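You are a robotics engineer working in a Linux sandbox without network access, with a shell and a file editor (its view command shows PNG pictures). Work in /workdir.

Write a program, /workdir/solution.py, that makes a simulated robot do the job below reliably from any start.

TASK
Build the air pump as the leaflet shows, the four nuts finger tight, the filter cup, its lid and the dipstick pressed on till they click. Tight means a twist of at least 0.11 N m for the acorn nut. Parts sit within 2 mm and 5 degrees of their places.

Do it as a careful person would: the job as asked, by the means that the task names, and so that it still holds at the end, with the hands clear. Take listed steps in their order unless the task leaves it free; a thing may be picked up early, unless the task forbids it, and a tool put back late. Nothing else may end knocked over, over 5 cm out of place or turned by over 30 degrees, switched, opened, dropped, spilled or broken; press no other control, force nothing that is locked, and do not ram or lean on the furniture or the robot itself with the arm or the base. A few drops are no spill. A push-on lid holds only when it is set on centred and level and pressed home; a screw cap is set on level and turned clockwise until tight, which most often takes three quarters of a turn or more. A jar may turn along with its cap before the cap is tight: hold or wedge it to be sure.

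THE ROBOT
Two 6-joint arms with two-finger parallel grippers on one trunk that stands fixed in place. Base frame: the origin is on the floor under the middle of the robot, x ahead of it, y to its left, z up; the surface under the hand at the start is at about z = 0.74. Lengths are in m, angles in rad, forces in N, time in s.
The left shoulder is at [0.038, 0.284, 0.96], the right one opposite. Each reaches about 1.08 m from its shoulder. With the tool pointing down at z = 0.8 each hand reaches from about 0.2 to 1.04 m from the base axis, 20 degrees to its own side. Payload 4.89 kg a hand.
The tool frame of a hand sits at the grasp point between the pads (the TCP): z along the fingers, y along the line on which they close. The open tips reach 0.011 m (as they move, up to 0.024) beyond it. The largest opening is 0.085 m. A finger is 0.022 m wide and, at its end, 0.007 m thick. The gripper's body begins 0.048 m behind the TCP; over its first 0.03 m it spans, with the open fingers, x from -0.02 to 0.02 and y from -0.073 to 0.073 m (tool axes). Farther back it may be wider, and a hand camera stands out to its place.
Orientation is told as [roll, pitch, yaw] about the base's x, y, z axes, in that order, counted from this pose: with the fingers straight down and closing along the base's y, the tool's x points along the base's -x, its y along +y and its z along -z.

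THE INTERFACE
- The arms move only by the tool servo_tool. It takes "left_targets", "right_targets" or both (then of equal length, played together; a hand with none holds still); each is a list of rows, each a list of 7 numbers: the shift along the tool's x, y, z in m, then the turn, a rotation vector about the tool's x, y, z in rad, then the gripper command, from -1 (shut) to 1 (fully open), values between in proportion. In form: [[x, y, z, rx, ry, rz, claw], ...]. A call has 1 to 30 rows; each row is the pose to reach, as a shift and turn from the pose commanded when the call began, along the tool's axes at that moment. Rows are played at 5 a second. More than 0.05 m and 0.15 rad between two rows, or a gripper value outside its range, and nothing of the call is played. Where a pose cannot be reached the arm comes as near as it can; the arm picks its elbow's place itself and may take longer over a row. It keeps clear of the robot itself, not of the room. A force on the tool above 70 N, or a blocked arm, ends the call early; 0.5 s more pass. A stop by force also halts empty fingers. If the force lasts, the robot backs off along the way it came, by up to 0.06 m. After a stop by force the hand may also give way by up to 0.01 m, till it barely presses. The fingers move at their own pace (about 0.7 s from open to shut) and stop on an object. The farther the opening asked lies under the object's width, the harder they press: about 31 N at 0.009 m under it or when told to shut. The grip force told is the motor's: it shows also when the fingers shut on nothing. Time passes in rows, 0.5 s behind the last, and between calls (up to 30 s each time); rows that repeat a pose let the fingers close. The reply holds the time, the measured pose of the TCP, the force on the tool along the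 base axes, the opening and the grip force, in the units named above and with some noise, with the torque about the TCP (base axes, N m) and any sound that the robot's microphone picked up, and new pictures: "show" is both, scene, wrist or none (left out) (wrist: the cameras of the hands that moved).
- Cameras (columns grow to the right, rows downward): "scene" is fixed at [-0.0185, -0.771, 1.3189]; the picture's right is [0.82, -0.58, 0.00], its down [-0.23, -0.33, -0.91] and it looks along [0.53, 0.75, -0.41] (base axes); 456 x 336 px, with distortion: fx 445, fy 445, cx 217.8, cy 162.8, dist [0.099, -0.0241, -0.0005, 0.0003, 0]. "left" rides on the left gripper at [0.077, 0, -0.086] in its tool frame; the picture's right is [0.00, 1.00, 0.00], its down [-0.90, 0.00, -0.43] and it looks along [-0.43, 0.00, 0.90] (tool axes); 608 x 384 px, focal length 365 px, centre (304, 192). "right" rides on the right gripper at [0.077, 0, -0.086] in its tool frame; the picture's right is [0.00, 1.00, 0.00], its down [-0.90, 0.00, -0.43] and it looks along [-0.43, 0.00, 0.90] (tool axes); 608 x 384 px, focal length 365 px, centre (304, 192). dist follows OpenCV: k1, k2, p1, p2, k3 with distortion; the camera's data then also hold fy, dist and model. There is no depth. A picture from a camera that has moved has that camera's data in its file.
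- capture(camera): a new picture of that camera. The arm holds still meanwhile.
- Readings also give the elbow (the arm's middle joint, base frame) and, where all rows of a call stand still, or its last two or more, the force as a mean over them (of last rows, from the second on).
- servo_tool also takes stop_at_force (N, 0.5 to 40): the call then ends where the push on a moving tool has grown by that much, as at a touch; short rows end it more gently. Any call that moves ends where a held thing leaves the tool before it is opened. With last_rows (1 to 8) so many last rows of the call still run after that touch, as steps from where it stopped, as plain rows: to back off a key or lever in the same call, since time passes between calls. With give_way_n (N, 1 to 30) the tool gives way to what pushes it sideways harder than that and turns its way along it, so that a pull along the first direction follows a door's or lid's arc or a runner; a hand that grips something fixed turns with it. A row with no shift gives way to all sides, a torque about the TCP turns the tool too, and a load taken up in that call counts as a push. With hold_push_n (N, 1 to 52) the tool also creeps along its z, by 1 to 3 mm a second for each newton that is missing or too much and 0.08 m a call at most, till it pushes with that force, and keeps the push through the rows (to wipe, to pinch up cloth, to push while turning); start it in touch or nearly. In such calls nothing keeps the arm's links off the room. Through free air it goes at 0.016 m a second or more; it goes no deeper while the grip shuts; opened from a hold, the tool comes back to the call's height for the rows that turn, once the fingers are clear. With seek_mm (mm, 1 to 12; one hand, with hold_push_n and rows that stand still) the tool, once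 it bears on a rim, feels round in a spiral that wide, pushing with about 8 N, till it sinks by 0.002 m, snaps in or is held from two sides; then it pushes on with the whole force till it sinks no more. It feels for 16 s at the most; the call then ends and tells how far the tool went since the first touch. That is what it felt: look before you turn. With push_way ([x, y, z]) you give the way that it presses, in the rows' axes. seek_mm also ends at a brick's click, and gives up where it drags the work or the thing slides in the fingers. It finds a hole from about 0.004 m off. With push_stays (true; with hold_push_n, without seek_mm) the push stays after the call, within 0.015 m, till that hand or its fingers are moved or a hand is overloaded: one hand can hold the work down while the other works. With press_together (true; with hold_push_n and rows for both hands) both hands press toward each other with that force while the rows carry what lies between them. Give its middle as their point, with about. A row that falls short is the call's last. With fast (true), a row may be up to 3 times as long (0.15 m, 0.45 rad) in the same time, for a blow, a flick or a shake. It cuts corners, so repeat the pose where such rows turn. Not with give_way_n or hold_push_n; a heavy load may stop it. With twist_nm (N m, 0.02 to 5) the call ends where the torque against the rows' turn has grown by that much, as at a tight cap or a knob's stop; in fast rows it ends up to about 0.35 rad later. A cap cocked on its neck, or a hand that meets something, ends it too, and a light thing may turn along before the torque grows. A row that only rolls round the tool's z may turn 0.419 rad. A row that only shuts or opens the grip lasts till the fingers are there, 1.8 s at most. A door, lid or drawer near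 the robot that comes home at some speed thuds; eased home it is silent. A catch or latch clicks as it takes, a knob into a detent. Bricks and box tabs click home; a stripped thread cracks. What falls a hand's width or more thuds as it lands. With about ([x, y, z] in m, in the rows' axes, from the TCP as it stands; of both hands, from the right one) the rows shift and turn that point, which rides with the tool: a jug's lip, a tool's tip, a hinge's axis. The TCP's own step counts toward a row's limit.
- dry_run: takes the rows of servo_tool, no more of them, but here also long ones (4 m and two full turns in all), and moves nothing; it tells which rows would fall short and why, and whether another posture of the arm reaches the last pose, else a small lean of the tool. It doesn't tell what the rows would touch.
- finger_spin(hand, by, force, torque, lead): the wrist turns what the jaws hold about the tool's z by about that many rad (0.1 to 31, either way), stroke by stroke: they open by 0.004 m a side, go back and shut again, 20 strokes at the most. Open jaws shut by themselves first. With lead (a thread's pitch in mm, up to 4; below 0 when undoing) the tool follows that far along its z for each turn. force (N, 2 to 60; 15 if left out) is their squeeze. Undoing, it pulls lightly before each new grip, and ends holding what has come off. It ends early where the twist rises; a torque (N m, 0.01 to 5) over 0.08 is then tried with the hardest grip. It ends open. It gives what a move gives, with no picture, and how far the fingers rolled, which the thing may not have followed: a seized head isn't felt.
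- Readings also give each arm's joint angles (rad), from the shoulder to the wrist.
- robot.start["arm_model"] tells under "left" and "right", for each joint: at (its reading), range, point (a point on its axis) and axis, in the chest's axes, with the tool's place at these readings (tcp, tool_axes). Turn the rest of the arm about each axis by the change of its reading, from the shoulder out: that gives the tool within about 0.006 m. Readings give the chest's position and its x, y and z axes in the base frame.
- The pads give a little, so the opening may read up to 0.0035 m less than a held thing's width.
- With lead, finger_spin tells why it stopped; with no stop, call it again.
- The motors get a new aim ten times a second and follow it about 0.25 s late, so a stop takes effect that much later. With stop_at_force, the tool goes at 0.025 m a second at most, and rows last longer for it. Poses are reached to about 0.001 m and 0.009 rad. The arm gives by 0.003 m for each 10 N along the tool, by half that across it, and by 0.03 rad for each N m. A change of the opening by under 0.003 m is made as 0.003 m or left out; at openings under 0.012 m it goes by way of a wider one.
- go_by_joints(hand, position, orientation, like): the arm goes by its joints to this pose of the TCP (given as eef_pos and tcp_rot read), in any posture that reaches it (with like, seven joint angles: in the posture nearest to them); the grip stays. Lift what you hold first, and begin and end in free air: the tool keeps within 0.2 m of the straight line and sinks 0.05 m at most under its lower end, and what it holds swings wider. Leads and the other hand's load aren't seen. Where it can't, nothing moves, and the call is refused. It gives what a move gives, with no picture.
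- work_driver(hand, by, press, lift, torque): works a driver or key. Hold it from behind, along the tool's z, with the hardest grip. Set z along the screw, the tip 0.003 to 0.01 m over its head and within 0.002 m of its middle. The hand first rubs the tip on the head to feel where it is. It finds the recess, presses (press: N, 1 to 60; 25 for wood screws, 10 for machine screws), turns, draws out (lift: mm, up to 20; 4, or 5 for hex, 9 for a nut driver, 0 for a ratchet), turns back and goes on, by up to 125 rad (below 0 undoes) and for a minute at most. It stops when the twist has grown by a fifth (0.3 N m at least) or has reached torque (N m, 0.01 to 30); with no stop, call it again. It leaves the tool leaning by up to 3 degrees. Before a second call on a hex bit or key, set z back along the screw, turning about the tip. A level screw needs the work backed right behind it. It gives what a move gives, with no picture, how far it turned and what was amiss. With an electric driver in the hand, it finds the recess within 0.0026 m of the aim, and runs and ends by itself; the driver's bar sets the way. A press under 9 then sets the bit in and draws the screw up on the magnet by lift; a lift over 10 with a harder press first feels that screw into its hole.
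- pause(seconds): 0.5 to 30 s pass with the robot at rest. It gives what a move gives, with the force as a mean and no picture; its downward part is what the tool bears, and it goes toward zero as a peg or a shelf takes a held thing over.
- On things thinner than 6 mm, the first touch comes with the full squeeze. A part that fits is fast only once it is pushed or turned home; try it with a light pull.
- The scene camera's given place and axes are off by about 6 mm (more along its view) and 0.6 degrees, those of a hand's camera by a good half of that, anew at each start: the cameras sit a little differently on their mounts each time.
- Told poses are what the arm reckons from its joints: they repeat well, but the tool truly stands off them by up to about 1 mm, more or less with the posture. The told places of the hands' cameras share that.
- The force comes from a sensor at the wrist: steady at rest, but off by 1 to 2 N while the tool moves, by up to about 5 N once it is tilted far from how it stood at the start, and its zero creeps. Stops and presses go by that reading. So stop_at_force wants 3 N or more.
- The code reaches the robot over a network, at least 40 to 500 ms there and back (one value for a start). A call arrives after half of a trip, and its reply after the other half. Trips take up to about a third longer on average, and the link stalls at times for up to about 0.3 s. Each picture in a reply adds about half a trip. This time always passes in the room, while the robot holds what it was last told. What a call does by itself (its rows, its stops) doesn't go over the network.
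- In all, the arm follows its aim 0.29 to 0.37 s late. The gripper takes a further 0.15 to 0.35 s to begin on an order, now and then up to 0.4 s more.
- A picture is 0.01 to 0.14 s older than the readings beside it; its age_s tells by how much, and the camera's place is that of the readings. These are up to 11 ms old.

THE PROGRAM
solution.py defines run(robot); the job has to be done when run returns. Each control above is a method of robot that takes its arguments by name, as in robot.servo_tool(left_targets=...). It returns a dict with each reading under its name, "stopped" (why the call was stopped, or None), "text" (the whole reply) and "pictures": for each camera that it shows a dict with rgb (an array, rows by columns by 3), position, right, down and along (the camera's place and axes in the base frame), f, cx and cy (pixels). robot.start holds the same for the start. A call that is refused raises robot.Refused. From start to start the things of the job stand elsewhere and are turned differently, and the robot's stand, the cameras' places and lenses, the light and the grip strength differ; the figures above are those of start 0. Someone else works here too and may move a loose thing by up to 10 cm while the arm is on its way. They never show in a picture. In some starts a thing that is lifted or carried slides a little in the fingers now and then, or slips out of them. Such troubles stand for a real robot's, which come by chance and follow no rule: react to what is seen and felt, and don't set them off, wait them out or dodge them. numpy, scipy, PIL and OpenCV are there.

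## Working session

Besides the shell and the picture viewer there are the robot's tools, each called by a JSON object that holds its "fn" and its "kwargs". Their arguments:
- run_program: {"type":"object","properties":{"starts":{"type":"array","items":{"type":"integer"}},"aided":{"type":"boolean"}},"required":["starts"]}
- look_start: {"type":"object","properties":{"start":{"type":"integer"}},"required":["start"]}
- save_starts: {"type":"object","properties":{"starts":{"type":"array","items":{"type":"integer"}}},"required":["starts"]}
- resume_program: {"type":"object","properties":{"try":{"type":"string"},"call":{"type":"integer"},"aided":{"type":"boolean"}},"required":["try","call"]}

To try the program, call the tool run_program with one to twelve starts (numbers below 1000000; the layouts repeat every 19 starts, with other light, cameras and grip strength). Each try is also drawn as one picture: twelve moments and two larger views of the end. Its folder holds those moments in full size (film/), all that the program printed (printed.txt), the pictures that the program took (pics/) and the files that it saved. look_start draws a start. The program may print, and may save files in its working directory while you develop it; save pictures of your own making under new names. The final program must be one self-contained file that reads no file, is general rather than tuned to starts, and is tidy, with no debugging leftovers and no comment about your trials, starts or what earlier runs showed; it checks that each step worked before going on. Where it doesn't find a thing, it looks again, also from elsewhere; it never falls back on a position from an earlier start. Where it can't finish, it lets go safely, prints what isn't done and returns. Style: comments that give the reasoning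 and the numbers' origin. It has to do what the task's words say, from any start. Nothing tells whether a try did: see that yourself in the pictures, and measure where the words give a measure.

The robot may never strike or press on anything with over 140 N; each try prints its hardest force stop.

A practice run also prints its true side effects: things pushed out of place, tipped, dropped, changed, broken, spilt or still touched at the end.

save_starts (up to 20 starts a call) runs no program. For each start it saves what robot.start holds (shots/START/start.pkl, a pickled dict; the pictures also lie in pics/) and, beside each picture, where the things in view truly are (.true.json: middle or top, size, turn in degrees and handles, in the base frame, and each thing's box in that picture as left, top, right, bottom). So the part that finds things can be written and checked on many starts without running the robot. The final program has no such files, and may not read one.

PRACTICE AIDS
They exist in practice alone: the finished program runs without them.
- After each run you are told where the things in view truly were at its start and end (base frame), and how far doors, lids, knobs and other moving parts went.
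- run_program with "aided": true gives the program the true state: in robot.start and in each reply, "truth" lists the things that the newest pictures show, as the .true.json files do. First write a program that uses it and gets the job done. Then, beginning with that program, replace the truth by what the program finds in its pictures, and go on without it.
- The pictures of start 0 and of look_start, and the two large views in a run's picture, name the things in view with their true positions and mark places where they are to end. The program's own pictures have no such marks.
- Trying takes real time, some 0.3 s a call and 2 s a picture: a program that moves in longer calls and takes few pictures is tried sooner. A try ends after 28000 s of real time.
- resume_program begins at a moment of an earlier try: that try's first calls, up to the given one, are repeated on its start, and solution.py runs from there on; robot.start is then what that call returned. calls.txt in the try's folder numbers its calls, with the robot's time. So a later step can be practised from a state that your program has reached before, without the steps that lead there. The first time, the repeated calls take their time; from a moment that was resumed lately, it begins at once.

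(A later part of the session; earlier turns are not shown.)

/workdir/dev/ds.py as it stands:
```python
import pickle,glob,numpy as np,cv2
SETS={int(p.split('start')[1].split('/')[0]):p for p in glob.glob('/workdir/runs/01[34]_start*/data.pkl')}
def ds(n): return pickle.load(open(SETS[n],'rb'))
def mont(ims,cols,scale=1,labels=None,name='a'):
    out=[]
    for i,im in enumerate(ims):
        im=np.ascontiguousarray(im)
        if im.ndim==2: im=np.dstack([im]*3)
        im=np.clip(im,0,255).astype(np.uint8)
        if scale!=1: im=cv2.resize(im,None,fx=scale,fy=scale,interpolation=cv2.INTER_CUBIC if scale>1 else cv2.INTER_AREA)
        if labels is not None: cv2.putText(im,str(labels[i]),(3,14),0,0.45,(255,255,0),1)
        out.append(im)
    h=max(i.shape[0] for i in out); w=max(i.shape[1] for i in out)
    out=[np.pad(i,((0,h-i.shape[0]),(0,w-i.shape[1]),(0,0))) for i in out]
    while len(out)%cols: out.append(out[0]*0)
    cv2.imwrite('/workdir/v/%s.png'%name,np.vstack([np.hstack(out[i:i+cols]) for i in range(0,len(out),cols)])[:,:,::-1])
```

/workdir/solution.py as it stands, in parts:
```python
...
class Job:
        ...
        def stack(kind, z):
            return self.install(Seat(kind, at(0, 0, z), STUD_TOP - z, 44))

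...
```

```bash
cd /workdir && cat dev/log.py dev/exp1.py dev/build.py dev/plan.py dev/env.py
```

```text
# ---- development harness ----
import pickle, time, traceback, gzip
_log=open('log.txt','w',buffering=1); _J=[None]; _pics=[]; _truth={}
np.set_printoptions(precision=1,suppress=True,linewidth=200)
def _t():
    j=_J[0]; return max(a.reply['time_s'] for a in j.arms) if j else 0
def L(*a): print('%7.1f'%_t(),*a,file=_log)
def _loc(p):
    b=_J[0].bench; return b.local(p) if b else np.array(p)*1000
def _fr(f):
    if f is None: return 'None'
    return '%s yaw%.0f tilt%.1f'%(_loc(f[:3,3]),bearing(f[:3,0])/DEG,angle_between(f[:3,2],UP)/DEG)
def _tl(f): return '%s side%.0f lean%.0f'%(_loc(f[:3,3]),bearing(f[:3,0])/DEG,angle_between(f[:3,2],-UP)/DEG)
def _true(kind,frame,reply=None):
    T=[t for t in (reply or _J[0].busy.reply).get('truth') or [] if kind.name in t['name']]
    if not T: return 'truth -'
    T=[t for t in T if np.linalg.norm(frame[:3,3]-t['centre'])<.12] or T
    c=apply(frame,(kind.shape.corners.min(0)+kind.shape.corners.max(0))/2)
    t=min(T,key=lambda t:np.linalg.norm(c-t['centre'])); return 'err%s tilt%s'%((c-t['centre'])*1000,t['tilt'])
def _wrap(owner,name,after=None,before=None):
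    f=owner[name] if isinstance(owner,dict) else getattr(owner,name)
    def g(*a,**k):
        if before: before(*a,**k)
        t=time.process_time()
        try: r=f(*a,**k)
        except Exception as e:
            L('  !',name,type(e).__name__,e); raise
        if after:
            s=after(r,*a,**k)
            if s is not None: L(name,s,'[%.1fs]'%(time.process_time()-t) if time.process_time()-t>1 else '')
        return r
    if isinstance(owner,dict): owner[name]=g
    else: setattr(owner,name,g)
def _note(r,arm,reply):
    if (reply.get('stopped') and 'changed by' not in str(reply['stopped'])) or reply.get('heard') or 'fingers rolled' in reply:
        return '%s stopped=%s heard=%s rolled=%s at %s gap %.1f'%(arm.name,reply.get('stopped'),reply.get('heard'),reply.get('fingers rolled'),_loc(arm.measured[:3,3]),arm.gap*1000)
_wrap(Arm,'note',_note)
def _play(r,arm,poses,**o):
    if 'hold_push_n' in o:
        said=[l for l in arm.reply['text'].split('\n') if not l.startswith(('left_','right_','chest','time_s','truth'))]
        return '%s F%s at %s %s'%({k:v for k,v in o.items() if k!='push_way'},np.array(arm.reading('ft_force')),_loc(arm.measured[:3,3]),' | '.join(said)[:300])
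_wrap(Arm,'play',_play)
def _pic(v,arm):
    import inspect
    tag=[f.function for f in inspect.stack(0) if f.function in ('look_in_hand','take','seen_on','fetch','find','survey','find_pump')][0]
    j=_J[0]; v.number=len(_pics); p=dict(arm.reply['pictures'][arm.name])
    _pics.append(dict(tag=tag,hand=arm.name,pic=p,position=arm.measured[:3,3],gap=arm.gap,mount=arm.mount,truth=arm.reply.get('truth'),t=_t(),seat=getattr(j,'_seat',None),
        held=None if not j.held else (j.held.kind.name,j.hold.tool,j.hold.rough),pump=j.bench.pump if j.bench else None))
_wrap(Arm,'picture',_pic)
_wrap(Arm,'feel',lambda r,arm,s,f,**k:'%s by %.1f -> %s F%s'%(r,np.linalg.norm(s)*1000,_loc(arm.measured[:3,3]),np.array(arm.reading('ft_force'))))
_wrap(Arm,'grip',lambda r,arm,o:'ask %.1f gap %.1f force %.0f'%(o*1000,arm.gap*1000,arm.reading('gripper_force')))
_wrap(Arm,'settle',lambda r,arm,g,**k:'left %s'%((g[:3,3]-arm.measured[:3,3])*1000))
_wrap(Arm,'ease',lambda r,arm:'F%s at %s'%(np.array(arm.reading('ft_force'))-arm.unloaded,_loc(arm.measured[:3,3])))
_wrap(Job,'find_pump',lambda r,j:_fr(r))
def _dump(j):
    b=j.bench
    return dict(pump=b.pump,fittings=b.fittings,loose=[(p.kind.name,p.frame,p.score) for p in b.loose],built=[(p.kind.name,p.frame) for p in b.built],
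                arms=[dict(mount=a.mount,offset=a.offset,aim=a.aim,opening=a.opening) for a in j.arms],busy=j.busy and j.busy.name)
def _survey(r,j):
    pickle.dump(dict(_dump(j),start={k:v for k,v in j.robot.start.items() if k!='pictures'}),open('bench.pkl','wb'))
    return 'pump %s yaw %.2f offsets %s found %d missing %s weak %s'%(j.bench.pump[:3,3]*1000,bearing(j.bench.pump[:3,0])/DEG,[a.offset*1000 for a in j.arms],len(j.bench.loose),
        [k.name for k in KINDS if sum(p.kind is k for p in j.bench.loose)<k.count],[(p.kind.name,round(p.score,2)) for p in j.bench.loose if p.score<.6])
_wrap(Job,'survey',_survey)
def _begin(j,seat):
    j._seat=(seat.kind.name,seat.frame); L('=====',seat.kind.name,'calls',_calls[0]); _states.append(dict(_dump(j),call=_calls[0],name=seat.kind.name)); pickle.dump(_states,open('states.pkl','wb'))
    if seat.kind.name==STOP_AT: raise Failed('stop')
_states=[]; _calls=[0]
_wrap(Job,'install',None,_begin)
def _choose(r,j,parts,seat):
    t,p,s=r
    if not t: return 'NONE '+_fr(p.frame)
    return '%s %s straight=%s cost %.1f open %.0f pick %s place %s'%(t.arm.name,'rough'*t.hold.rough,s,t.cost,t.opening*1000,_tl(p.frame@t.hold.tool),_tl(t.goal@t.hold.tool))
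_wrap(Job,'choose',_choose)
_wrap(Job,'update',lambda r,j,p,v:'#%d %s score %.2f %s'%(v[-1].number,_fr(p.frame),p.score,_true(p.kind,p.frame)))
def _inf(r,kind,frame,view):
    d=inverse(view.tool)@r@inverse(inverse(view.tool)@frame); w=kind.waist*MM*UP
    return '#%d moved(tool) %s rot %s support %.2f (was %.2f) %s'%(view.number,(apply(r,w)-apply(frame,w))@view.tool[:3,:3]*1000,rotation_vector(d[:3,:3])/DEG,view.support(kind.shape,r),view.support(kind.shape,frame),_true(kind,r))
_wrap(globals(),'in_fingers',_inf)
_wrap(Job,'lower',lambda r,j,seat,goal:'%s lacking %.1f goal over seat %.1f'%(r,((j.busy.measured@inverse(j.hold.tool))[2,3]-goal[2,3])*1000,(goal[2,3]-seat.frame[2,3])*1000))
_wrap(Job,'screw_on',lambda r,j:str(r))
_wrap(Job,'tamp',lambda r,j,p,seat:'done')
_wrap(Job,'put_down',lambda r,j,g:_fr(j.bench.loose[-1].frame))
_wrap(Job,'find',lambda r,j,k:None); _wrap(Job,'recover',lambda r,j:'ok')
_wrap(Job,'seen_on',lambda r,j,p,seat:'#%d %s seat:%s'%(len(_pics)-1,r and 'off %s tilt %.1f'%((p.frame[:3,3]-seat.frame[:3,3])*1000,angle_between(p.frame[:3,2],UP)/DEG),_true(seat.kind,seat.frame)))
_init=Job.__init__
def _init2(self,robot): _init(self,robot); _J[0]=self
Job.__init__=_init2
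class _Counted:
    def __init__(s,r): s._r=r
    def __getattr__(s,n):
        f=getattr(s._r,n)
        if n in ('servo_tool','finger_spin','pause','capture','go_by_joints'):
            def g(*a,**k): _calls[0]+=1; return f(*a,**k)
            return g
        return f
_run=run
STOP_AT=None
def run(robot):
    try: _run(_Counted(robot))
    except Exception: L(traceback.format_exc()); print(traceback.format_exc()[-600:])
    L('end, cpu %.0f calls %d pics %d'%(time.process_time(),_calls[0],len(_pics)))
    pickle.dump(_pics,open('pics.pkl','wb'))
# ---- experiment: pinching thin parts off the bench, dropping parts ----
import random
def _take(j,part):
    def plan():
        arms=j.nearest_arms(part.waist)
        return Planner(j.bench,arms,part,type('S',(),dict(kind=part.kind))).transfer(part,holds_of(part.kind,(90,-90) if part.lying else (0,9,-9,18,-18)),lambda arm,hold:(0,part.frame))
    tr=plan()
    if not tr: raise Mishap('no plan')
    view=j.look(tr.arm,part.waist,0.16+part.kind.width*MM/2,without=[part]); j.update(part,[view.mask_fingers()]); tr=plan(); j.use(tr.arm); j.take(part,tr,view); return tr.arm
_loc0=locate
def locate(kind,frame,views,*a):
    p=_loc0(kind,frame,views,*a); b=_J[0].bench
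    if kind is WASHER:
        z=min(kind.levels,key=lambda l:abs(b.height+l*MM-p.frame[2,3])); f=p.frame.copy(); f[2,3]=b.height+z*MM
        p.frame=fit(kind.shape,f,views,(.003,.003,0,0,0,0)); p.score=max(p.score,.5)
    return p
WASHER.depths=(4,)
def _tr(arm,kind,near):
    T=[t for t in arm.reply.get('truth') or [] if kind.name in t['name']]
    return min(T,key=lambda t:np.linalg.norm(np.subtract(t['centre'],near)[:2])) if T else None
def _free(j,kind,x,y,side):
    S=j.solids(); c=[j.bench.spot(a,b) for a in range(-140,0,10) for b in range(-400,400,10) if b*side>0]; c=np.array(c)
    r=S.distances(c+5*MM*UP)[1:].min(0); return c[np.argmax(np.minimum(r,.075)-.05*np.linalg.norm(c-j.bench.spot(x,y),axis=1))]
def pinch(j,kind,rng):
    part=[p for p in j.bench.loose if p.kind is kind and abs(p.frame[2,2])>.99 and p.frame[2,3]>j.bench.height+.014][0]; arm=_take(j,part)
    spot=_free(j,kind,-60,0,-1); goal=pose(spot,part.frame[:3,:3]); hold=j.hold; j.put_down(goal)
    for n in range(3):
        j.glance(spot,.17); t=_tr(j.busy,kind,spot)
        if not t: L('PINCH lost'); return
        arm=j.busy; c=np.array(t['centre']); c[2]=j.bench.height
        sides=[t['yaw']*DEG+k*np.pi for k in (0,1)] if kind is not WASHER else np.arange(12)*30*DEG
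        w=kind.width*MM; opening=w+.006; tools=[pose(c+(tip_reach(opening)+.006)*UP,tool_axes(s)) for s in sides]
        tool=min(tools,key=lambda t:arm.strain(t)+9*(arm.clearance(t,gripper_balls(opening),j.solids([part]))<0)); arm.opening=opening
        arm.travel(backed(tool,.02),j.solids([part])); arm.settle(tool); arm.tare()
        arm.feel(-.009*UP,4,step=1*MM); z0=_loc(arm.measured[:3,3])[2]-tip_reach(arm.gap)/MM
        F=rng.choice([0,3,8,15]); under=rng.choice([1.5,3,10])*MM; mode=rng.choice(['hold','plain']) if F else 'plain'
        growth=tip_reach(w)-tip_reach(opening)
        if mode=='hold':
            arm.press(F); arm.opening=w-under; arm.press(F)
        else:
            arm.play([backed(arm.aim,growth-F*GIVE)]); arm.grip(w-under)
        g1=arm.gap; f1=arm.force()-arm.unloaded; gf=arm.reading('gripper_force')
        arm.play([shifted(arm.aim,(.004*k)*UP) for k in range(1,9)]); arm.aim=arm.measured
        st=arm.play([shifted(arm.aim,.012*UP),shifted(arm.aim,.0)]*2); arm.picture(); t2=_tr(arm,kind,c)
        L('PINCH',kind.name,mode,'F',F,'under',under*1000,'tip z %.1f'%z0,'gap %.1f (%.0fN) push %.0f -> %.1f'%(g1*1000,gf,f1[2],arm.gap*1000),'z %.0f tilt %s'%((t2['centre'][2]-.74)*1000,t2['tilt']) if t2 else None)
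        arm.feel(-.04*UP,4); arm.grip(w+.007); arm.move(shifted(arm.aim,.03*UP))
def drop(j,part,rng):
    kind=part.kind; arm=_take(j,part); side=1 if j.bench.local(part.waist)[1]>0 else -1
    y=side*rng.choice([125,125,70]); h=rng.choice([120,215,215]) if abs(y)>100 else 215; tilt=rng.choice([0,15]); moving=rng.choice([0,1])
    low=(apply(inverse(j.hold.tool),kind.shape.corners)[:,2]).max()
    tool=pose(j.bench.spot(-20,y+side*60*moving,h)+low*UP,arm.aim[:3,:3]@turn(y=tilt*DEG)); arm.travel(tool,j.solids())
    if moving: arm.play([shifted(tool,(0,-side*.02,0))]); 
    arm.opening=j.hold.width+.004; st=arm.play([shifted(arm.aim,(0,-side*.03*moving*k,0)) for k in (1,2)]); h1=arm.reply.get('heard'); at=_loc(arm.measured[:3,3])
    j.held=arm.load=None; r=j.robot.pause(seconds=2); t=None
    for x,yy in ((-40,y),(-40,y*3),(-40,-y),(100,y)):
        j.glance(j.bench.spot(x,yy),.42,tilt=0); T=[q for q in j.busy.reply.get('truth') or [] if kind.name in q['name'] and not any(np.linalg.norm(p.waist-q['centre'])<.03 for p in j.bench.loose if p.kind is kind)]
        if T: t=T[0]; break
    L('DROP',kind.name,'y',y,'h',h,'tilt',tilt,'mov',moving,'heard',h1,r.get('heard'),'->',t and '%s tilt %s'%(_loc(np.array(t['centre'])).round(),t['tilt']))
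    if t: j.bench.fittings.append(post(pose(np.array(t['centre'])*(1,1,0)+j.bench.height*UP),0,0,max(t['size'])*550,(0,max(t['foot_top_z'])*1000-740)))
def _build(j):
    rng=random.Random(int(1e4*j.robot.start['left_eef_pos'][0]+1e6*j.robot.start['right_eef_pos'][2]))
    jobs=[(pinch,k) for k in (WASHER,rng.choice([BASE_GASKET,HEAD_GASKET,COPPER_GASKET]))]
    jobs+=[(drop,k) for k in (WASHER,NUT,INTAKE_VALVE,OUTLET_VALVE,DIPSTICK,ELEMENT,CUP,LID,VALVE_PLATE,HEAD,CYLINDER)]
    for f,k in jobs:
        try:
            f(j,k,rng) if f is pinch else f(j,[p for p in j.bench.loose if p.kind is k and (k is not WASHER or p.frame[2,3]>j.bench.height+.014)][0],rng)
        except Exception as e:
            L('EXP failed',k.name,repr(e),traceback.format_exc()[-200:].replace('\n','|'))
            try: j.recover()
            except Exception: j.held=j.busy.load=None
Job.build=_build
import glob,sys
def source(extra=()):
    parts=[open(p).read().strip('\n') for p in sorted(glob.glob('/workdir/src/*.py'))+list(extra)]
    return '\n\n\n'.join(parts)+'\n'
if __name__=='__main__':
    open('/workdir/solution.py','w').write(source(['/workdir/dev/'+a+'.py' for a in sys.argv[1:]]))
"""kinematic dry run of the whole job on a saved bench"""
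from env import *
import types
def load(path):
    D=pickle.load(open(path,'rb')); robot=types.SimpleNamespace(start=D['start'],Refused=KeyError)
    j=Job(robot); j.bench=Bench(D['pump']); j.bench.fittings=D['fittings']; K={k.name:k for k in KINDS}
    F=list(D['fittings'])
    if len(F)==13:
        foot=F[-5][0]@pose((-.099,0,-.002))
        F[-4:-2]=[block(foot @ pose((0.038, 0, 0.27), turn(y=-30 * DEG)), (-8, 12), (-220, 220), (-320, 6))]+[block(foot @ pose(axes=turn(y=15 * DEG)), (7, 100), (y - 8, y + 8), (0, 230)) for y in (125, -125)]
    j.bench.fittings=F
    j.bench.loose=[Part(K[n],f,s) for n,f,s in D['loose']]
    for a,d in zip(j.arms,D['arms']): a.mount,a.aim,a.opening=d['mount'],d['aim'],d['opening']
    for a in j.arms: a.aim=pose((0.35,0.7*a.side,1.12),tool_axes(np.pi))
    j.busy=[a for a in j.arms if a.name==D['busy']][0]; return j
J=[None]; TIME=[0]
def play(self,poses,**o):
    self.aim=poses[-1]; TIME[0]+=.2*len(poses)+.9
    assert all(self.joints(p) is not None for p in poses), 'unreachable'
    return False
Arm.play=play; Arm.measured=property(lambda s:getattr(s,'aim',np.eye(4))); Arm.gap=property(lambda s:getattr(s,'fake',.085))
def grip(s,o): s.fake=o+.01 if o<s.opening else o; s.opening=min(o,OPEN)
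Arm.grip=grip; Arm.force=lambda s:np.zeros(3)
Arm.picture=lambda s:types.SimpleNamespace(mask_fingers=lambda:None,eye=(s.aim@s.mount)[:3,3])
Job.update=lambda *a:None; Job.look_in_hand=lambda s:None
def seen_on(s,part,seat):
    assert s.glance(apply(seat.frame,seat.kind.height*UP),0.17,tilt=30,without=[part]); return True
Job.seen_on=seen_on
def lower(s,seat,goal): s.busy.play([goal@s.hold.tool]); s.busy.clicks+=1; return True
Job.lower=lower
def screw_on(s): s.held=s.busy.load=None; s.busy.opening=.022; s.busy.move(shifted(s.busy.aim,.025*UP)); return True
Job.screw_on=screw_on
def feel(s,shift,f): s.play([shifted(s.aim,shift*(0.55 if abs(shift[2]+.02)<1e-9 else 1))]); return False
Arm.feel=feel
_c=Job.choose; N=[0]
def choose(s,parts,seat):
    t0=time.time(); r=t,p,st=_c(s,parts,seat); N[0]+=1
    tl=lambda f:'side%4.0f lean%3.0f'%(bearing(f[:3,0])/DEG,angle_between(f[:3,2],-UP)/DEG)
    if not t: print('  NONE',p.kind.name,s.bench.local(p.waist).round())
    elif N[0]%2==0 and (VERBOSE or t.cost>(4.5 if st else 7.5)): print('  %-15s %s %-5s %s cost %.1f open %2.0f pick %s %s place %s %s %.1fs'%(p.kind.name,'seat ' if st else 'bench',t.arm.name,'rough'*t.hold.rough,t.cost,t.opening/MM,s.bench.local(p.waist).round(),tl(p.frame@t.hold.tool),'+%.0f'%((t.goal[2,3]-seat.frame[2,3])/MM) if st else s.bench.local(t.goal[:3,3]).round(),tl(t.goal@t.hold.tool),time.time()-t0),flush=True)
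    return r
Job.choose=choose
def find(s,kind):
    p=[p for p in s.bench.loose if p.kind is kind]
    if not p: raise Failed('missing '+kind.name)
    return p
Job.find=find
_tr=Arm.travel
def travel(s,goal,solids):
    try: _tr(s,goal,solids)
    except Mishap:
        hand=gripper_balls(s.opening)+([] if s.load is None else [s.load]); print('  NOWAY',s.name,s.aim[:3,3],goal[:3,3],s.joints(s.aim),s.joints(goal))
        if VERBOSE:
            for t in (s.aim,goal): print('   ',[round(solids.clearance(moved_balls(t,g))/MM,1) for g in hand],s.clearance(t,[],solids)/MM,'up',[round(s.clearance(shifted(t,h*UP),hand,solids)/MM,1) for h in (0,.01,.02,.04,.08,.13,.2,.3)],'back',[round(s.clearance(backed(t,h),hand,solids)/MM,1) for h in (.01,.02,.04,.08,.13,.2,.3)])
        raise
Arm.travel=travel
VERBOSE='-v' in sys.argv
def one(path):
    import io,contextlib
    out=io.StringIO()
    with contextlib.redirect_stdout(out):
        j=load(glob.glob('/workdir/runs/%s/bench.pkl'%path)[0]); t=time.time(); print(path,j.bench.pump[:2,3]); TIME[0]=N[0]=0
        try: j.build(); j.withdraw()
        except Failed as e: print('  FAILED',e)
        print('  cpu %.0f sim %.0f transfers %d'%(time.time()-t,TIME[0],N[0]//2))
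if __name__=='__main__':
    from multiprocessing import Pool
    paths=[a for a in sys.argv[1:] if a!='-v']
    if paths==['all']: paths=list({int(p.split('start')[1].split('/')[0])%19:p.split('/')[3] for p in sorted(glob.glob('/workdir/runs/*/bench.pkl'))}.values())
    with Pool(2) as p:
        for o in p.imap(one,paths): print(o,end='',flush=True)
import sys,glob,time,pickle; sys.path.insert(0,'/workdir/dev')
from ds import *
for _p in sorted(glob.glob('/workdir/src/*.py')): exec(compile(open(_p).read(),_p,'exec'))
np.set_printoptions(precision=2,suppress=True,linewidth=160)
def overlay(view,items,scale=3,box=None,raw=None):
    im=np.clip(view.rgb if raw is None else raw,0,255).astype(np.uint8)
    px=[view.pixels(s.edges(view,f,2.5)[0]) for s,f in items]
    if box is None:
        a=np.vstack(px); lo=np.maximum(a.min(0)-10,0).astype(int); hi=np.minimum(a.max(0)+10,(608,384)).astype(int)
    elif box=='all': lo,hi=np.array([0,0]),np.array([608,384])
    else:
        c=np.vstack(px).mean(0); lo=np.clip(c-box/2,0,(608-box,384-box)).astype(int); hi=lo+box
    im=cv2.resize(im[lo[1]:hi[1],lo[0]:hi[0]],None,fx=scale,fy=scale,interpolation=cv2.INTER_CUBIC)
    for p in px:
        for u,v in (p-lo+0.5)*scale-0.5: cv2.circle(im,(int(round(u*8)),int(round(v*8))),8,(255,0,255),-1,cv2.LINE_AA,3)
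    return im
def score(shape,sights,sig=1.0):
    a=b=0
    for v,f in sights:
        _,_,off,dis=v.match(shape,f,max(sig,1.0),3.0); a+=(dis*np.exp(-.5*(off/sig)**2)).sum(); b+=len(off)
    return a/b
def tune(build,par,sights,step,sig,keys=None):
    for k in keys or list(par):
        s=lambda d: score(build({**par,k:par[k]+d}),sights,sig)
        a,b,c=s(-step),s(0),s(step)
        d=np.clip(0.5*(c-a)/max(2*b-a-c,1e-9),-1.5,1.5)*step
        par[k]=round(par[k]+d,2)
    return par
def views(n,pred=lambda d:True):
    cal=pickle.load(open('/workdir/dev/cal.pkl','rb')); D=ds(n); out=[]
    for d in D['data']:
        if pred(d) and (n,d['hand']) in cal:
            f,m=cal[n,d['hand']]; v=HandView(d['pic'],d['tool'][:3,3],d['gap'],m).mask_fingers(); v.hand=d['hand']; v.raw=d['pic']['rgb']; v.d=d; v.pump=f; v.n=n; v.off=f[:3,3]-D['origin']; out.append(v)
    return out
def crop(v,p,r,size=200):
    c=v.pixels(p); k=v.focal/np.linalg.norm(np.array(p)-v.eye)*r
    M=np.array([[2*k/size,0,c[0]-k],[0,2*k/size,c[1]-k]]); return cv2.warpAffine(v.raw,M,(size,size),flags=cv2.INTER_CUBIC|cv2.WARP_INVERSE_MAP)
```

```bash
cd /workdir && python3 - <<'E'
s=open('dev/log.py').read()
s=s.replace("""tag=[f.function for f in inspect.stack(0) if f.function in ('look_in_hand','take','seen_on','fetch','find','survey','find_pump')][0]""","""tag=([f.function for f in inspect.stack(0) if f.function in ('look_in_hand','take','seen_on','fetch','find','survey','find_pump')]+['other'])[0]""")
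open('dev/log.py','w').write(s)
E
grep -h "EXP failed" runs/024_*/log.txt | cut -c1-110 | awk '{$1="";print}' | sort | uniq -c | sort -rn | head -20; grep -c . runs/024_*/log.txt; python3 dev/build.py log exp1; python3 -c "import ast;ast.parse(open('/workdir/solution.py').read())"; nproc
```

```text
     16  EXP failed washer IndexError('list index out of range') ,'survey','find_pump')][0]| ~~~~~~~~~~~
      8  EXP failed valve plate IndexError('list index out of range') ,'survey','find_pump')][0]| ~~~~~~
      8  EXP failed outlet valve IndexError('list index out of range') ,'survey','find_pump')][0]| ~~~~~
      8  EXP failed intake valve IndexError('list index out of range') ,'survey','find_pump')][0]| ~~~~~
      8  EXP failed finned cylinder IndexError('list index out of range') ,'survey','find_pump')][0]| ~~
      8  EXP failed filter lid IndexError('list index out of range') ,'survey','find_pump')][0]| ~~~~~~~
      8  EXP failed filter element IndexError('list index out of range') ,'survey','find_pump')][0]| ~~~
      8  EXP failed cylinder head IndexError('list index out of range') ,'survey','find_pump')][0]| ~~~~
      8  EXP failed acorn nut IndexError('list index out of range') ,'survey','find_pump')][0]| ~~~~~~~~
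      7  EXP failed filter cup IndexError('list index out of range') ,'survey','find_pump')][0]| ~~~~~~~
      6  EXP failed dipstick IndexError('list index out of range') ,'survey','find_pump')][0]| ~~~~~~~~~
      4  EXP failed copper gasket IndexError('list index out of range') ,'survey','find_pump')][0]| ~~~~
      3  EXP failed base gasket IndexError('list index out of range') ,'survey','find_pump')][0]| ~~~~~~
      2  EXP failed dipstick Mishap('no plan') )[1]>0 else -1| ~~~~~^^^^^^^^| File "sol
      1  EXP failed head gasket IndexError('list index out of range') ,'survey','find_pump')][0]| ~~~~~~
      1  EXP failed filter cup IndexError('list index out of range') .height+.014)][0],rng)|
runs/024_start114/log.txt:55
runs/024_start115/log.txt:55
runs/024_start116/log.txt:55
runs/024_start117/log.txt:55
runs/024_start118/log.txt:55
runs/024_start119/log.txt:55
runs/024_start121/log.txt:55
runs/024_start127/log.txt:55
2
```

{"fn": "run_program", "kwargs": {"starts": [114,115,116,117,118,119], "aided": true}}

```text
start 114: the program ran to its end; ended at 769 s after 346 calls; force stops 0; side effects: none; picture: runs/025_start114/film.png
truly, at the start (base frame, m): base gasket middle [0.583, 0.282, 0.762], turned -86.0 degrees; copper gasket middle [0.479, 0.388, 0.762], turned -87.0 degrees; head gasket middle [0.568, 0.389, 0.762], turned -83.0 degrees; valve plate middle [0.501, 0.28, 0.765], turned -90.0 degrees; finned cylinder middle [0.364, 0.103, 0.77], turned -92.0 degrees; intake valve middle [0.638, -0.217, 0.748], turned 170.0 degrees; outlet valve middle [0.432, 0.087, 0.748], turned 65.0 degrees; cylinder head middle [0.373, 0.382, 0.756], turned -108.0 degrees; stud washer middle [0.585, -0.065, 0.76], turned -90.0 degrees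; stud washer middle [0.585, -0.115, 0.76], turned -90.0 degrees; stud washer middle [0.585, -0.165, 0.76], turned -90.0 degrees; stud washer middle [0.585, -0.215, 0.76], turned -90.0 degrees; filter element middle [0.553, -0.35, 0.751], turned 110.0 degrees; acorn nut middle [0.46, 0.045, 0.747], turned -16.0 degrees; acorn nut middle [0.538, 0.183, 0.747], turned 19.0 degrees; acorn nut middle [0.623, -0.317, 0.747], turned -53.0 degrees
truly, at the end (base frame, m): base gasket middle [0.48, -0.291, 0.741], turned -86.0 degrees; copper gasket middle [0.479, 0.388, 0.762], turned -87.0 degrees; head gasket middle [0.568, 0.389, 0.762], turned -83.0 degrees; valve plate middle [0.426, 0.145, 0.744], turned -83.0 degrees; finned cylinder middle [0.539, 0.194, 0.803], turned -103.0 degrees; intake valve middle [0.395, -0.013, 0.749], turned 128.0 degrees; cylinder head middle [0.524, 0.198, 0.766], turned -91.0 degrees; acorn nut middle [0.46, 0.045, 0.747], turned -16.0 degrees; acorn nut middle [0.462, 0.186, 0.747], turned -45.0 degrees; acorn nut middle [0.623, -0.317, 0.747], turned -53.0 degrees; acorn nut middle [0.467, -0.058, 0.747], turned 95.0 degrees; filter cup middle [0.52, -0.045, 0.779], turned 120.0 degrees; filter lid middle [0.528, -0.029, 0.754], turned -174.0 degrees; rotor vane middle [0.46, -0.621, 0.762], turned 0.0 degrees; rotor vane middle [0.46, -0.585, 0.762], turned 0.0 degrees; cylinder liner middle [0.58, -0.735, 0.758], turned -50.0 degrees
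The pump is built.

start 115: the program ran to its end; ended at 643 s after 274 calls; force stops 0; side effects: pump outlet on the floor; picture: runs/025_start115/film.png
truly, at the start (base frame, m): base gasket middle [0.477, 0.183, 0.762], turned -87.0 degrees; copper gasket middle [0.39, 0.294, 0.762], turned -92.0 degrees; head gasket middle [0.479, 0.292, 0.762], turned -90.0 degrees; valve plate middle [0.391, 0.184, 0.765], turned -87.0 degrees; finned cylinder middle [0.297, 0.072, 0.77], turned 1.0 degrees; intake valve middle [0.492, -0.098, 0.748], turned -104.0 degrees; outlet valve middle [0.241, -0.195, 0.748], turned -63.0 degrees; cylinder head middle [0.38, 0.413, 0.756], turned -165.0 degrees; stud washer middle [0.485, -0.165, 0.76], turned -90.0 degrees; stud washer middle [0.485, -0.215, 0.76], turned -90.0 degrees; stud washer middle [0.485, -0.265, 0.76], turned -90.0 degrees; stud washer middle [0.485, -0.315, 0.76], turned -90.0 degrees; filter element middle [0.434, -0.247, 0.751], turned -166.0 degrees; acorn nut middle [0.533, -0.089, 0.747], turned 103.0 degrees; acorn nut middle [0.375, -0.125, 0.747], turned -16.0 degrees; acorn nut middle [0.444, -0.144, 0.747], turned -173.0 degrees
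truly, at the end (base frame, m): base gasket middle [0.393, -0.35, 0.741], turned -87.0 degrees; copper gasket middle [0.39, 0.294, 0.762], turned -92.0 degrees; head gasket middle [0.479, 0.292, 0.762], turned -90.0 degrees; valve plate middle [0.436, 0.076, 0.749], turned -106.0 degrees; finned cylinder middle [0.291, 0.073, 0.77], turned 7.0 degrees; intake valve middle [0.418, -0.225, 0.748], turned -108.0 degrees; cylinder head middle [0.354, 0.094, 0.774], turned 108.0 degrees; stud washer middle [0.31, -0.3, 0.741], turned -89.0 degrees; stud washer middle [0.485, -0.265, 0.76], turned -90.0 degrees; filter element middle [0.442, -0.271, 0.751], turned -158.0 degrees; acorn nut middle [0.533, -0.089, 0.747], turned 103.0 degrees; acorn nut middle [0.374, -0.125, 0.747], turned -14.0 degrees; acorn nut middle [0.448, -0.143, 0.747], turned -167.0 degrees; acorn nut middle [0.437, -0.245, 0.747], turned 96.0 degrees; filter cup middle [0.413, -0.163, 0.749], turned 58.0 degrees; filter lid middle [0.408, -0.12, 0.763], turned -36.0 degrees
The pump is built.

start 116: the program ran to its end; ended at 721 s after 341 calls; force stops 3, the hardest at 70 N; side effects: pump barrel on the floor; picture: runs/025_start116/film.png
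truly, at the start (base frame, m): base gasket middle [0.536, 0.235, 0.762], turned -89.0 degrees; copper gasket middle [0.45, 0.344, 0.762], turned -86.0 degrees; head gasket middle [0.53, 0.342, 0.762], turned -90.0 degrees; valve plate middle [0.439, 0.233, 0.765], turned -85.0 degrees; finned cylinder middle [0.391, -0.106, 0.77], turned 91.0 degrees; intake valve middle [0.557, -0.056, 0.748], turned -171.0 degrees; outlet valve middle [0.409, 0.052, 0.748], turned -69.0 degrees; cylinder head middle [0.309, 0.368, 0.756], turned 156.0 degrees; stud washer middle [0.535, -0.115, 0.76], turned -90.0 degrees; stud washer middle [0.535, -0.165, 0.76], turned -90.0 degrees; stud washer middle [0.535, -0.215, 0.76], turned -90.0 degrees; stud washer middle [0.535, -0.265, 0.76], turned -90.0 degrees; filter element middle [0.39, -0.2, 0.751], turned 46.0 degrees; acorn nut middle [0.439, 0.112, 0.747], turned -48.0 degrees; acorn nut middle [0.327, 0.1, 0.747], turned -31.0 degrees; acorn nut middle [0.356, 0.032, 0.747], turned 13.0 degrees
truly, at the end (base frame, m): base gasket middle [0.536, 0.235, 0.762], turned -89.0 degrees; copper gasket middle [0.452, -0.269, 0.741], turned -86.0 degrees; head gasket middle [0.53, 0.342, 0.762], turned -90.0 degrees; valve plate middle [0.349, 0.267, 0.744], turned 110.0 degrees; finned cylinder middle [0.294, -0.593, 0.029], turned -38.0 degrees; intake valve middle [0.395, -0.077, 0.749], turned -35.0 degrees; outlet valve middle [0.374, 0.205, 0.748], turned -111.0 degrees; cylinder head middle [0.42, 0.124, 0.759], turned 7.0 degrees; stud washer middle [0.343, -0.267, 0.741], turned -78.0 degrees; stud washer middle [0.535, -0.215, 0.76], turned -90.0 degrees; stud washer middle [0.535, -0.265, 0.76], turned -90.0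 degrees; filter element middle [0.431, -0.14, 0.755], turned 169.0 degrees; acorn nut middle [0.327, 0.1, 0.747], turned -31.0 degrees; acorn nut middle [0.429, 0.288, 0.756], turned -74.0 degrees; acorn nut middle [0.514, -0.383, 0.747], turned -118.0 degrees; filter cup middle [0.575, -0.41, 0.749], turned -167.0 degrees
The pump is built.

start 117: the program ran to its end; ended at 763 s after 338 calls; force stops 0; side effects: none; picture: runs/025_start117/film.png
truly, at the start (base frame, m): base gasket middle [0.631, 0.234, 0.762], turned -89.0 degrees; copper gasket middle [0.542, 0.335, 0.762], turned -79.0 degrees; head gasket middle [0.625, 0.335, 0.762], turned -87.0 degrees; valve plate middle [0.554, 0.221, 0.764], turned -95.0 degrees; finned cylinder middle [0.467, 0.021, 0.77], turned -155.0 degrees; intake valve middle [0.484, -0.058, 0.748], turned 44.0 degrees; outlet valve middle [0.475, -0.117, 0.748], turned 56.0 degrees; cylinder head middle [0.418, 0.302, 0.756], turned -112.0 degrees; stud washer middle [0.635, -0.115, 0.76], turned -90.0 degrees; stud washer middle [0.635, -0.165, 0.76], turned -90.0 degrees; stud washer middle [0.635, -0.215, 0.76], turned -90.0 degrees; stud washer middle [0.635, -0.265, 0.76], turned -90.0 degrees; filter element middle [0.582, -0.169, 0.751], turned -69.0 degrees; acorn nut middle [0.588, -0.08, 0.747], turned 90.0 degrees; acorn nut middle [0.6, -0.244, 0.747], turned -8.0 degrees; acorn nut middle [0.569, -0.309, 0.747], turned 83.0 degrees
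truly, at the end (base frame, m): base gasket middle [0.632, 0.235, 0.762], turned -85.0 degrees; copper gasket middle [0.542, 0.335, 0.762], turned -79.0 degrees; head gasket middle [0.534, -0.369, 0.741], turned -86.0 degrees; valve plate middle [0.569, 0.157, 0.755], turned -89.0 degrees; finned cylinder middle [0.568, -0.076, 0.773], turned 154.0 degrees; intake valve middle [0.685, -0.129, 0.748], turned -169.0 degrees; outlet valve middle [0.587, -0.176, 0.749], turned 13.0 degrees; cylinder head middle [0.67, 0.121, 0.76], turned 24.0 degrees; stud washer middle [0.491, -0.203, 0.741], turned -81.0 degrees; stud washer middle [0.635, -0.215, 0.76], turned -90.0 degrees; stud washer middle [0.635, -0.265, 0.76], turned -90.0 degrees; filter element middle [0.589, -0.207, 0.751], turned -101.0 degrees; acorn nut middle [0.718, -0.098, 0.747], turned -157.0 degrees; acorn nut middle [0.6, -0.244, 0.747], turned -8.0 degrees; acorn nut middle [0.556, -0.258, 0.747], turned 154.0 degrees; filter cup middle [0.441, -0.092, 0.749], turned -75.0 degrees
The pump is built.

start 118: the program ran to its end; ended at 533 s after 246 calls; force stops 0; side effects: pump intake on the floor; picture: runs/025_start118/film.png
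truly, at the start (base frame, m): base gasket middle [0.482, 0.181, 0.762], turned -86.0 degrees; copper gasket middle [0.394, 0.3, 0.762], turned -85.0 degrees; head gasket middle [0.481, 0.295, 0.762], turned -86.0 degrees; valve plate middle [0.386, 0.17, 0.765], turned -95.0 degrees; finned cylinder middle [0.291, 0.276, 0.77], turned -115.0 degrees; intake valve middle [0.395, -0.129, 0.748], turned 156.0 degrees; outlet valve middle [0.4, -0.179, 0.748], turned -44.0 degrees; cylinder head middle [0.306, -0.019, 0.756], turned -45.0 degrees; stud washer middle [0.485, -0.165, 0.76], turned -90.0 degrees; stud washer middle [0.485, -0.215, 0.76], turned -90.0 degrees; stud washer middle [0.485, -0.265, 0.76], turned -90.0 degrees; stud washer middle [0.485, -0.315, 0.76], turned -90.0 degrees; filter element middle [0.443, -0.118, 0.751], turned 106.0 degrees; acorn nut middle [0.409, -0.267, 0.747], turned -10.0 degrees; acorn nut middle [0.347, -0.402, 0.747], turned -27.0 degrees; acorn nut middle [0.247, -0.132, 0.747], turned 6.0 degrees
truly, at the end (base frame, m): base gasket middle [0.489, 0.185, 0.762], turned -81.0 degrees; copper gasket middle [0.394, 0.3, 0.762], turned -85.0 degrees; head gasket middle [0.481, 0.295, 0.762], turned -86.0 degrees; valve plate middle [0.466, 0.207, 0.766], turned 127.0 degrees; finned cylinder middle [0.482, 0.101, 0.778], turned 15.0 degrees; cylinder head middle [0.361, 0.117, 0.762], turned 73.0 degrees; acorn nut middle [0.445, -0.232, 0.747], turned -36.0 degrees; acorn nut middle [0.347, -0.402, 0.747], turned -27.0 degrees; oil dipstick middle [0.548, -0.3, 0.75], turned 149.0 degrees; rotor vane middle [0.36, -0.685, 0.762], turned 0.0 degrees; rotor vane middle [0.36, -0.721, 0.762], turned 0.0 degrees;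 end plate middle [0.48, -0.72, 0.747], turned -115.0 degrees; cylinder liner middle [0.48, -0.835, 0.758], turned -50.0 degrees
The pump is built.

start 119: the program ran to its end; ended at 762 s after 354 calls; force stops 0; side effects: none; picture: runs/025_start119/film.png
truly, at the start (base frame, m): base gasket middle [0.533, 0.271, 0.762], turned -90.0 degrees; copper gasket middle [0.439, 0.396, 0.762], turned -90.0 degrees; head gasket middle [0.537, 0.392, 0.762], turned -92.0 degrees; valve plate middle [0.437, 0.282, 0.765], turned -87.0 degrees; finned cylinder middle [0.306, 0.163, 0.77], turned -171.0 degrees; intake valve middle [0.583, -0.113, 0.748], turned -121.0 degrees; outlet valve middle [0.367, -0.215, 0.748], turned 93.0 degrees; cylinder head middle [0.335, 0.385, 0.756], turned -55.0 degrees; stud washer middle [0.535, -0.065, 0.76], turned -90.0 degrees; stud washer middle [0.535, -0.115, 0.76], turned -90.0 degrees; stud washer middle [0.535, -0.165, 0.76], turned -90.0 degrees; stud washer middle [0.535, -0.215, 0.76], turned -90.0 degrees; filter element middle [0.469, -0.196, 0.751], turned -33.0 degrees; acorn nut middle [0.442, 0.173, 0.747], turned -168.0 degrees; acorn nut middle [0.616, 0.169, 0.747], turned -136.0 degrees; acorn nut middle [0.372, -0.15, 0.747], turned 108.0 degrees
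truly, at the end (base frame, m): base gasket middle [0.533, 0.271, 0.762], turned -90.0 degrees; copper gasket middle [0.447, -0.28, 0.741], turned -91.0 degrees; head gasket middle [0.537, 0.392, 0.762], turned -92.0 degrees; valve plate middle [0.366, 0.329, 0.749], turned 39.0 degrees; finned cylinder middle [0.475, 0.193, 0.801], turned -171.0 degrees; outlet valve middle [0.605, -0.07, 0.748], turned 17.0 degrees; cylinder head middle [0.474, 0.197, 0.762], turned -61.0 degrees; stud washer middle [0.535, -0.115, 0.76], turned -90.0 degrees; stud washer middle [0.469, -0.043, 0.75], turned -139.0 degrees; stud washer middle [0.535, -0.215, 0.76], turned -90.0 degrees; filter element middle [0.47, -0.001, 0.756], turned -40.0 degrees; acorn nut middle [0.568, -0.016, 0.747], turned -64.0 degrees; filter cup middle [0.466, -0.039, 0.749], turned 119.0 degrees; filter lid middle [0.477, -0.084, 0.762], turned -104.0 degrees; oil dipstick middle [0.5, -0.03, 0.75], turned -15.0 degrees; rotor vane middle [0.41, -0.621, 0.762], turned 0.0 degrees
The pump is built.
```

```bash
cd /workdir; grep -h PINCH runs/025_*/log.txt | awk '{$1="";print}' | sort ; grep -h DROP runs/025_*/log.txt | awk '{$1="";$2="";print}' | sort | cut -c1-150; grep -h "EXP failed" runs/025_*/log.txt | cut -c1-130
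```

```text
 PINCH base gasket hold F 15 under 3.0 tip z -0.7 gap 58.5 (0N) push -0 -> 54.8 z 1 tilt 0
 PINCH base gasket plain F 0 under 10.0 tip z -0.8 gap 45.5 (3N) push 10 -> 47.7 z 1 tilt 0
 PINCH base gasket plain F 0 under 10.0 tip z -0.9 gap 48.8 (4N) push 9 -> 48.1 z 1 tilt 0
 PINCH copper gasket hold F 15 under 10.0 tip z -1.1 gap 48.3 (0N) push 3 -> 48.0 z 1 tilt 0
 PINCH copper gasket hold F 3 under 1.5 tip z -0.5 gap 57.5 (1N) push 3 -> 56.8 z 1 tilt 0
 PINCH copper gasket hold F 8 under 3.0 tip z -0.6 gap 55.6 (0N) push 1 -> 55.6 z 1 tilt 0
 PINCH copper gasket plain F 0 under 1.5 tip z -0.9 gap 57.3 (1N) push 3 -> 56.8 z 1 tilt 0
 PINCH copper gasket plain F 0 under 10.0 tip z -0.9 gap 44.8 (2N) push 9 -> 48.0 z 1 tilt 0
 PINCH copper gasket plain F 15 under 10.0 tip z -0.7 gap 51.2 (16N) push 21 -> 48.4 z 1 tilt 0
 PINCH head gasket hold F 3 under 10.0 tip z -0.4 gap 46.4 (0N) push 0 -> 49.1 z 1 tilt 0
 PINCH head gasket hold F 3 under 10.0 tip z -0.6 gap 45.2 (0N) push -0 -> 48.5 z 1 tilt 0
 PINCH head gasket plain F 8 under 10.0 tip z -0.8 gap 47.6 (11N) push 15 -> 47.9 z 1 tilt 0
 PINCH lost
 PINCH washer hold F 15 under 10.0 tip z -0.3 gap 16.8 (20N) push 16 -> 6.0 z 1 tilt 0
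 PINCH washer hold F 3 under 3.0 tip z -0.3 gap 16.8 (20N) push 3 -> 16.8 z 32 tilt 1
 PINCH washer hold F 8 under 1.5 tip z -0.6 gap 14.8 (0N) push 0 -> 15.1 z 1 tilt 0
 PINCH washer hold F 8 under 3.0 tip z -0.3 gap 16.8 (0N) push 5 -> 14.1 z 1 tilt 180
 PINCH washer plain F 0 under 10.0 tip z -0.1 gap 7.7 (0N) push 0 -> 7.7 z 1 tilt 0
 PINCH washer plain F 0 under 10.0 tip z -0.5 gap 7.7 (0N) push 0 -> 7.7 z 1 tilt 0
 PINCH washer plain F 0 under 10.0 tip z -0.6 gap 5.2 (0N) push 6 -> 6.0 z 1 tilt 0
 PINCH washer plain F 0 under 3.0 tip z -0.6 gap 13.6 (0N) push 0 -> 13.6 z 1 tilt 0
 PINCH washer plain F 15 under 10.0 tip z -1.1 gap 7.2 (0N) push 1 -> 7.2 z 1 tilt 0
 PINCH washer plain F 15 under 10.0 tip z -1.2 gap 6.1 (0N) push 11 -> 5.6 z 1 tilt 0
 PINCH washer plain F 3 under 3.0 tip z -1.0 gap 16.8 (17N) push 5 -> 13.1 z 1 tilt 0
 PINCH washer plain F 8 under 10.0 tip z -0.2 gap 16.8 (18N) push 7 -> 7.2 z 1 tilt 180
  acorn nut y -125 h 120 tilt 15 mov 1 heard thud None -> [ -4. -224. 7.] tilt 90
  acorn nut y -70 h 215 tilt 15 mov 1 heard thud None -> None
  acorn nut y 125 h 120 tilt 0 mov 0 heard thud None -> None
  acorn nut y 70 h 215 tilt 0 mov 1 heard thud None -> [-62. 259. 16.] tilt 90
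  cylinder head y 125 h 120 tilt 15 mov 0 heard thud None -> [-67. 142. 23.] tilt 163
  cylinder head y 125 h 120 tilt 15 mov 0 heard thud None -> [-71. 95. 19.] tilt 168
  cylinder head y 125 h 215 tilt 0 mov 1 heard thud None -> [-19. 118. 22.] tilt 8
  cylinder head y 125 h 215 tilt 15 mov 0 heard thud None -> None
  cylinder head y 125 h 215 tilt 15 mov 1 heard thud None -> [-86. 115. 34.] tilt 88
  cylinder head y 70 h 215 tilt 15 mov 0 heard None None -> [80. 91. 19.] tilt 7
  dipstick y -125 h 120 tilt 0 mov 1 heard thud None -> None
  filter cup y -125 h 120 tilt 0 mov 0 heard thud None -> None
  filter cup y -125 h 215 tilt 15 mov 1 heard thud None -> None
  filter cup y -125 h 215 tilt 15 mov 1 heard thud None -> None
  filter cup y -70 h 215 tilt 0 mov 0 heard thud thud, thud -> None
  filter element y -125 h 120 tilt 15 mov 0 heard thud None -> [ -22. -130. 13.] tilt 6
  filter element y -125 h 120 tilt 15 mov 1 heard thud None -> [ -54. -169. 15.] tilt 90
  filter element y -70 h 215 tilt 0 mov 1 heard thud None -> None
  filter element y -70 h 215 tilt 0 mov 1 heard thud None -> [-20. -81. 16.] tilt 22
  filter lid y -125 h 120 tilt 15 mov 1 heard thud None -> None
  filter lid y -125 h 215 tilt 0 mov 1 heard thud None -> None
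  filter lid y -125 h 215 tilt 0 mov 1 heard thud None -> None
  filter lid y -125 h 215 tilt 15 mov 0 heard thud None -> None
  filter lid y -70 h 215 tilt 0 mov 0 heard thud, thud None -> None
  finned cylinder y -125 h 215 tilt 15 mov 0 heard None None -> [ -22. -106. 32.] tilt 84
  finned cylinder y -70 h 215 tilt 15 mov 0 heard None thud -> [-197. -622. -711.] tilt 90
  finned cylinder y 125 h 120 tilt 0 mov 0 heard None None -> [-15. 113. 61.] tilt 8
  finned cylinder y 125 h 215 tilt 0 mov 0 heard thud None -> None
  finned cylinder y 125 h 215 tilt 0 mov 1 heard thud None -> [ 43. 121. 38.] tilt 113
  intake valve y -125 h 215 tilt 15 mov 0 heard thud None -> None
  intake valve y -125 h 215 tilt 15 mov 0 heard thud None -> [ -23. -204. 8.] tilt 0
  intake valve y -125 h 215 tilt 15 mov 1 heard thud None -> [ -34. -202. 9.] tilt 90
  intake valve y -70 h 215 tilt 0 mov 1 heard thud None -> [ -33. -147. 8.] tilt 90
  intake valve y -70 h 215 tilt 15 mov 1 heard thud None -> [ -91. -217. 8.] tilt 0
  intake valve y -70 h 215 tilt 15 mov 1 heard thud, thud None -> [ 95. -159. 7.] tilt 0
  outlet valve y -125 h 120 tilt 0 mov 0 heard thud None -> [ -3. -206. 8.] tilt 90
  outlet valve y -125 h 215 tilt 15 mov 0 heard thud None -> [ 116. -151. 8.] tilt 152
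  outlet valve y -125 h 215 tilt 15 mov 1 heard thud None -> [ -95. -163. 8.] tilt 0
  outlet valve y -70 h 215 tilt 15 mov 1 heard thud, thud, thud None -> [-265. -198. -731.] tilt 90
  outlet valve y 125 h 215 tilt 15 mov 0 heard thud None -> None
  outlet valve y 125 h 215 tilt 15 mov 0 heard thud None -> [-120. 169. 8.] tilt 0
  valve plate y 125 h 120 tilt 0 mov 1 heard thud None -> [-15. 129. 14.] tilt 15
  valve plate y 125 h 120 tilt 15 mov 0 heard None None -> [-142. 238. 4.] tilt 180
  valve plate y 125 h 120 tilt 15 mov 0 heard thud None -> None
  valve plate y 125 h 215 tilt 0 mov 0 heard thud None -> [-7. 98. 9.] tilt 174
  valve plate y 70 h 215 tilt 0 mov 0 heard None None -> [-110. 280. 28.] tilt 172
  valve plate y 70 h 215 tilt 15 mov 0 heard thud None -> [ 27. 224. 26.] tilt 0
  washer y -125 h 120 tilt 0 mov 0 heard None None -> [ -13. -120. 10.] tilt 0
  washer y -125 h 215 tilt 0 mov 1 heard thud None -> [ -6. -118. 1.] tilt 180
  washer y -125 h 215 tilt 15 mov 0 heard thud None -> [ -25. -120. 0.] tilt 180
  washer y -125 h 215 tilt 15 mov 1 heard thud None -> None
  washer y -125 h 215 tilt 15 mov 1 heard thud None -> [-15. -80. 1.] tilt 0
  washer y -70 h 215 tilt 15 mov 1 heard thud None -> [-11. -83. 1.] tilt 180
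  486.0 EXP failed dipstick Mishap('the dipstick is not where it was') |    try: r=f(*a,**k)|           ~^^^^^^^^|  File "solution
  620.0 EXP failed filter lid Mishap('the filter lid is not where it was')    try: r=f(*a,**k)|           ~^^^^^^^^|  File "soluti
  167.1 EXP failed washer Mishap('the right hand has no free way')     ~~~~~~~~~~^^^^^^^^^^^^^^^^^^^^^^^^^^^^^^^^^^^|  File "solut
  451.6 EXP failed dipstick Mishap('no plan') )[1]>0 else -1|                        ~~~~~^^^^^^^^|  File "solution.py", line 2030
  460.8 EXP failed filter element Mishap('the filter element is not where it was') ry: r=f(*a,**k)|           ~^^^^^^^^|  File "so
  627.2 EXP failed finned cylinder Mishap('the finned cylinder is not where it was') y: r=f(*a,**k)|           ~^^^^^^^^|  File "s
  533.9 EXP failed dipstick Mishap('the dipstick is not where it was') |    try: r=f(*a,**k)|           ~^^^^^^^^|  File "solution
  561.2 EXP failed filter cup IndexError('list index out of range') .height+.014)][0],rng)|                                      ~
  442.4 EXP failed acorn nut Mishap('the right hand was stopped: stopped in row 4 (right hand): the held thing left the tool; the 
  526.8 EXP failed dipstick Mishap('the right hand was stopped: stopped in row 1 (right hand): the held thing left the tool; the c
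  535.0 EXP failed filter element Mishap('the filter element is not where it was') ry: r=f(*a,**k)|           ~^^^^^^^^|  File "so
  142.9 EXP failed washer Mishap('the right hand has no free way') ~~~~~~~~~~^^^^^^^^^^^^^^^^^^^^^^^^^^^^^^^^^^^^^^^|  File "solut
  177.8 EXP failed base gasket Mishap('the left hand has no free way')  ~~~~~~~~~~^^^^^^^^^^^^^^^^^^^^^^^^^^^^^^^^^^^^^^^|  File "
  243.3 EXP failed acorn nut Mishap('the fingers did not close on the acorn nut')           ~~~~~~^^^^^^^^^^^^^^|  File "solution.
  298.8 EXP failed dipstick Mishap('no plan') )[1]>0 else -1|                        ~~~~~^^^^^^^^|  File "solution.py", line 2030
  615.2 EXP failed filter cup Mishap('a finger met something over the filter cup')            ~~~~~~^^^^^^^^^^^^^^|  File "solutio
```

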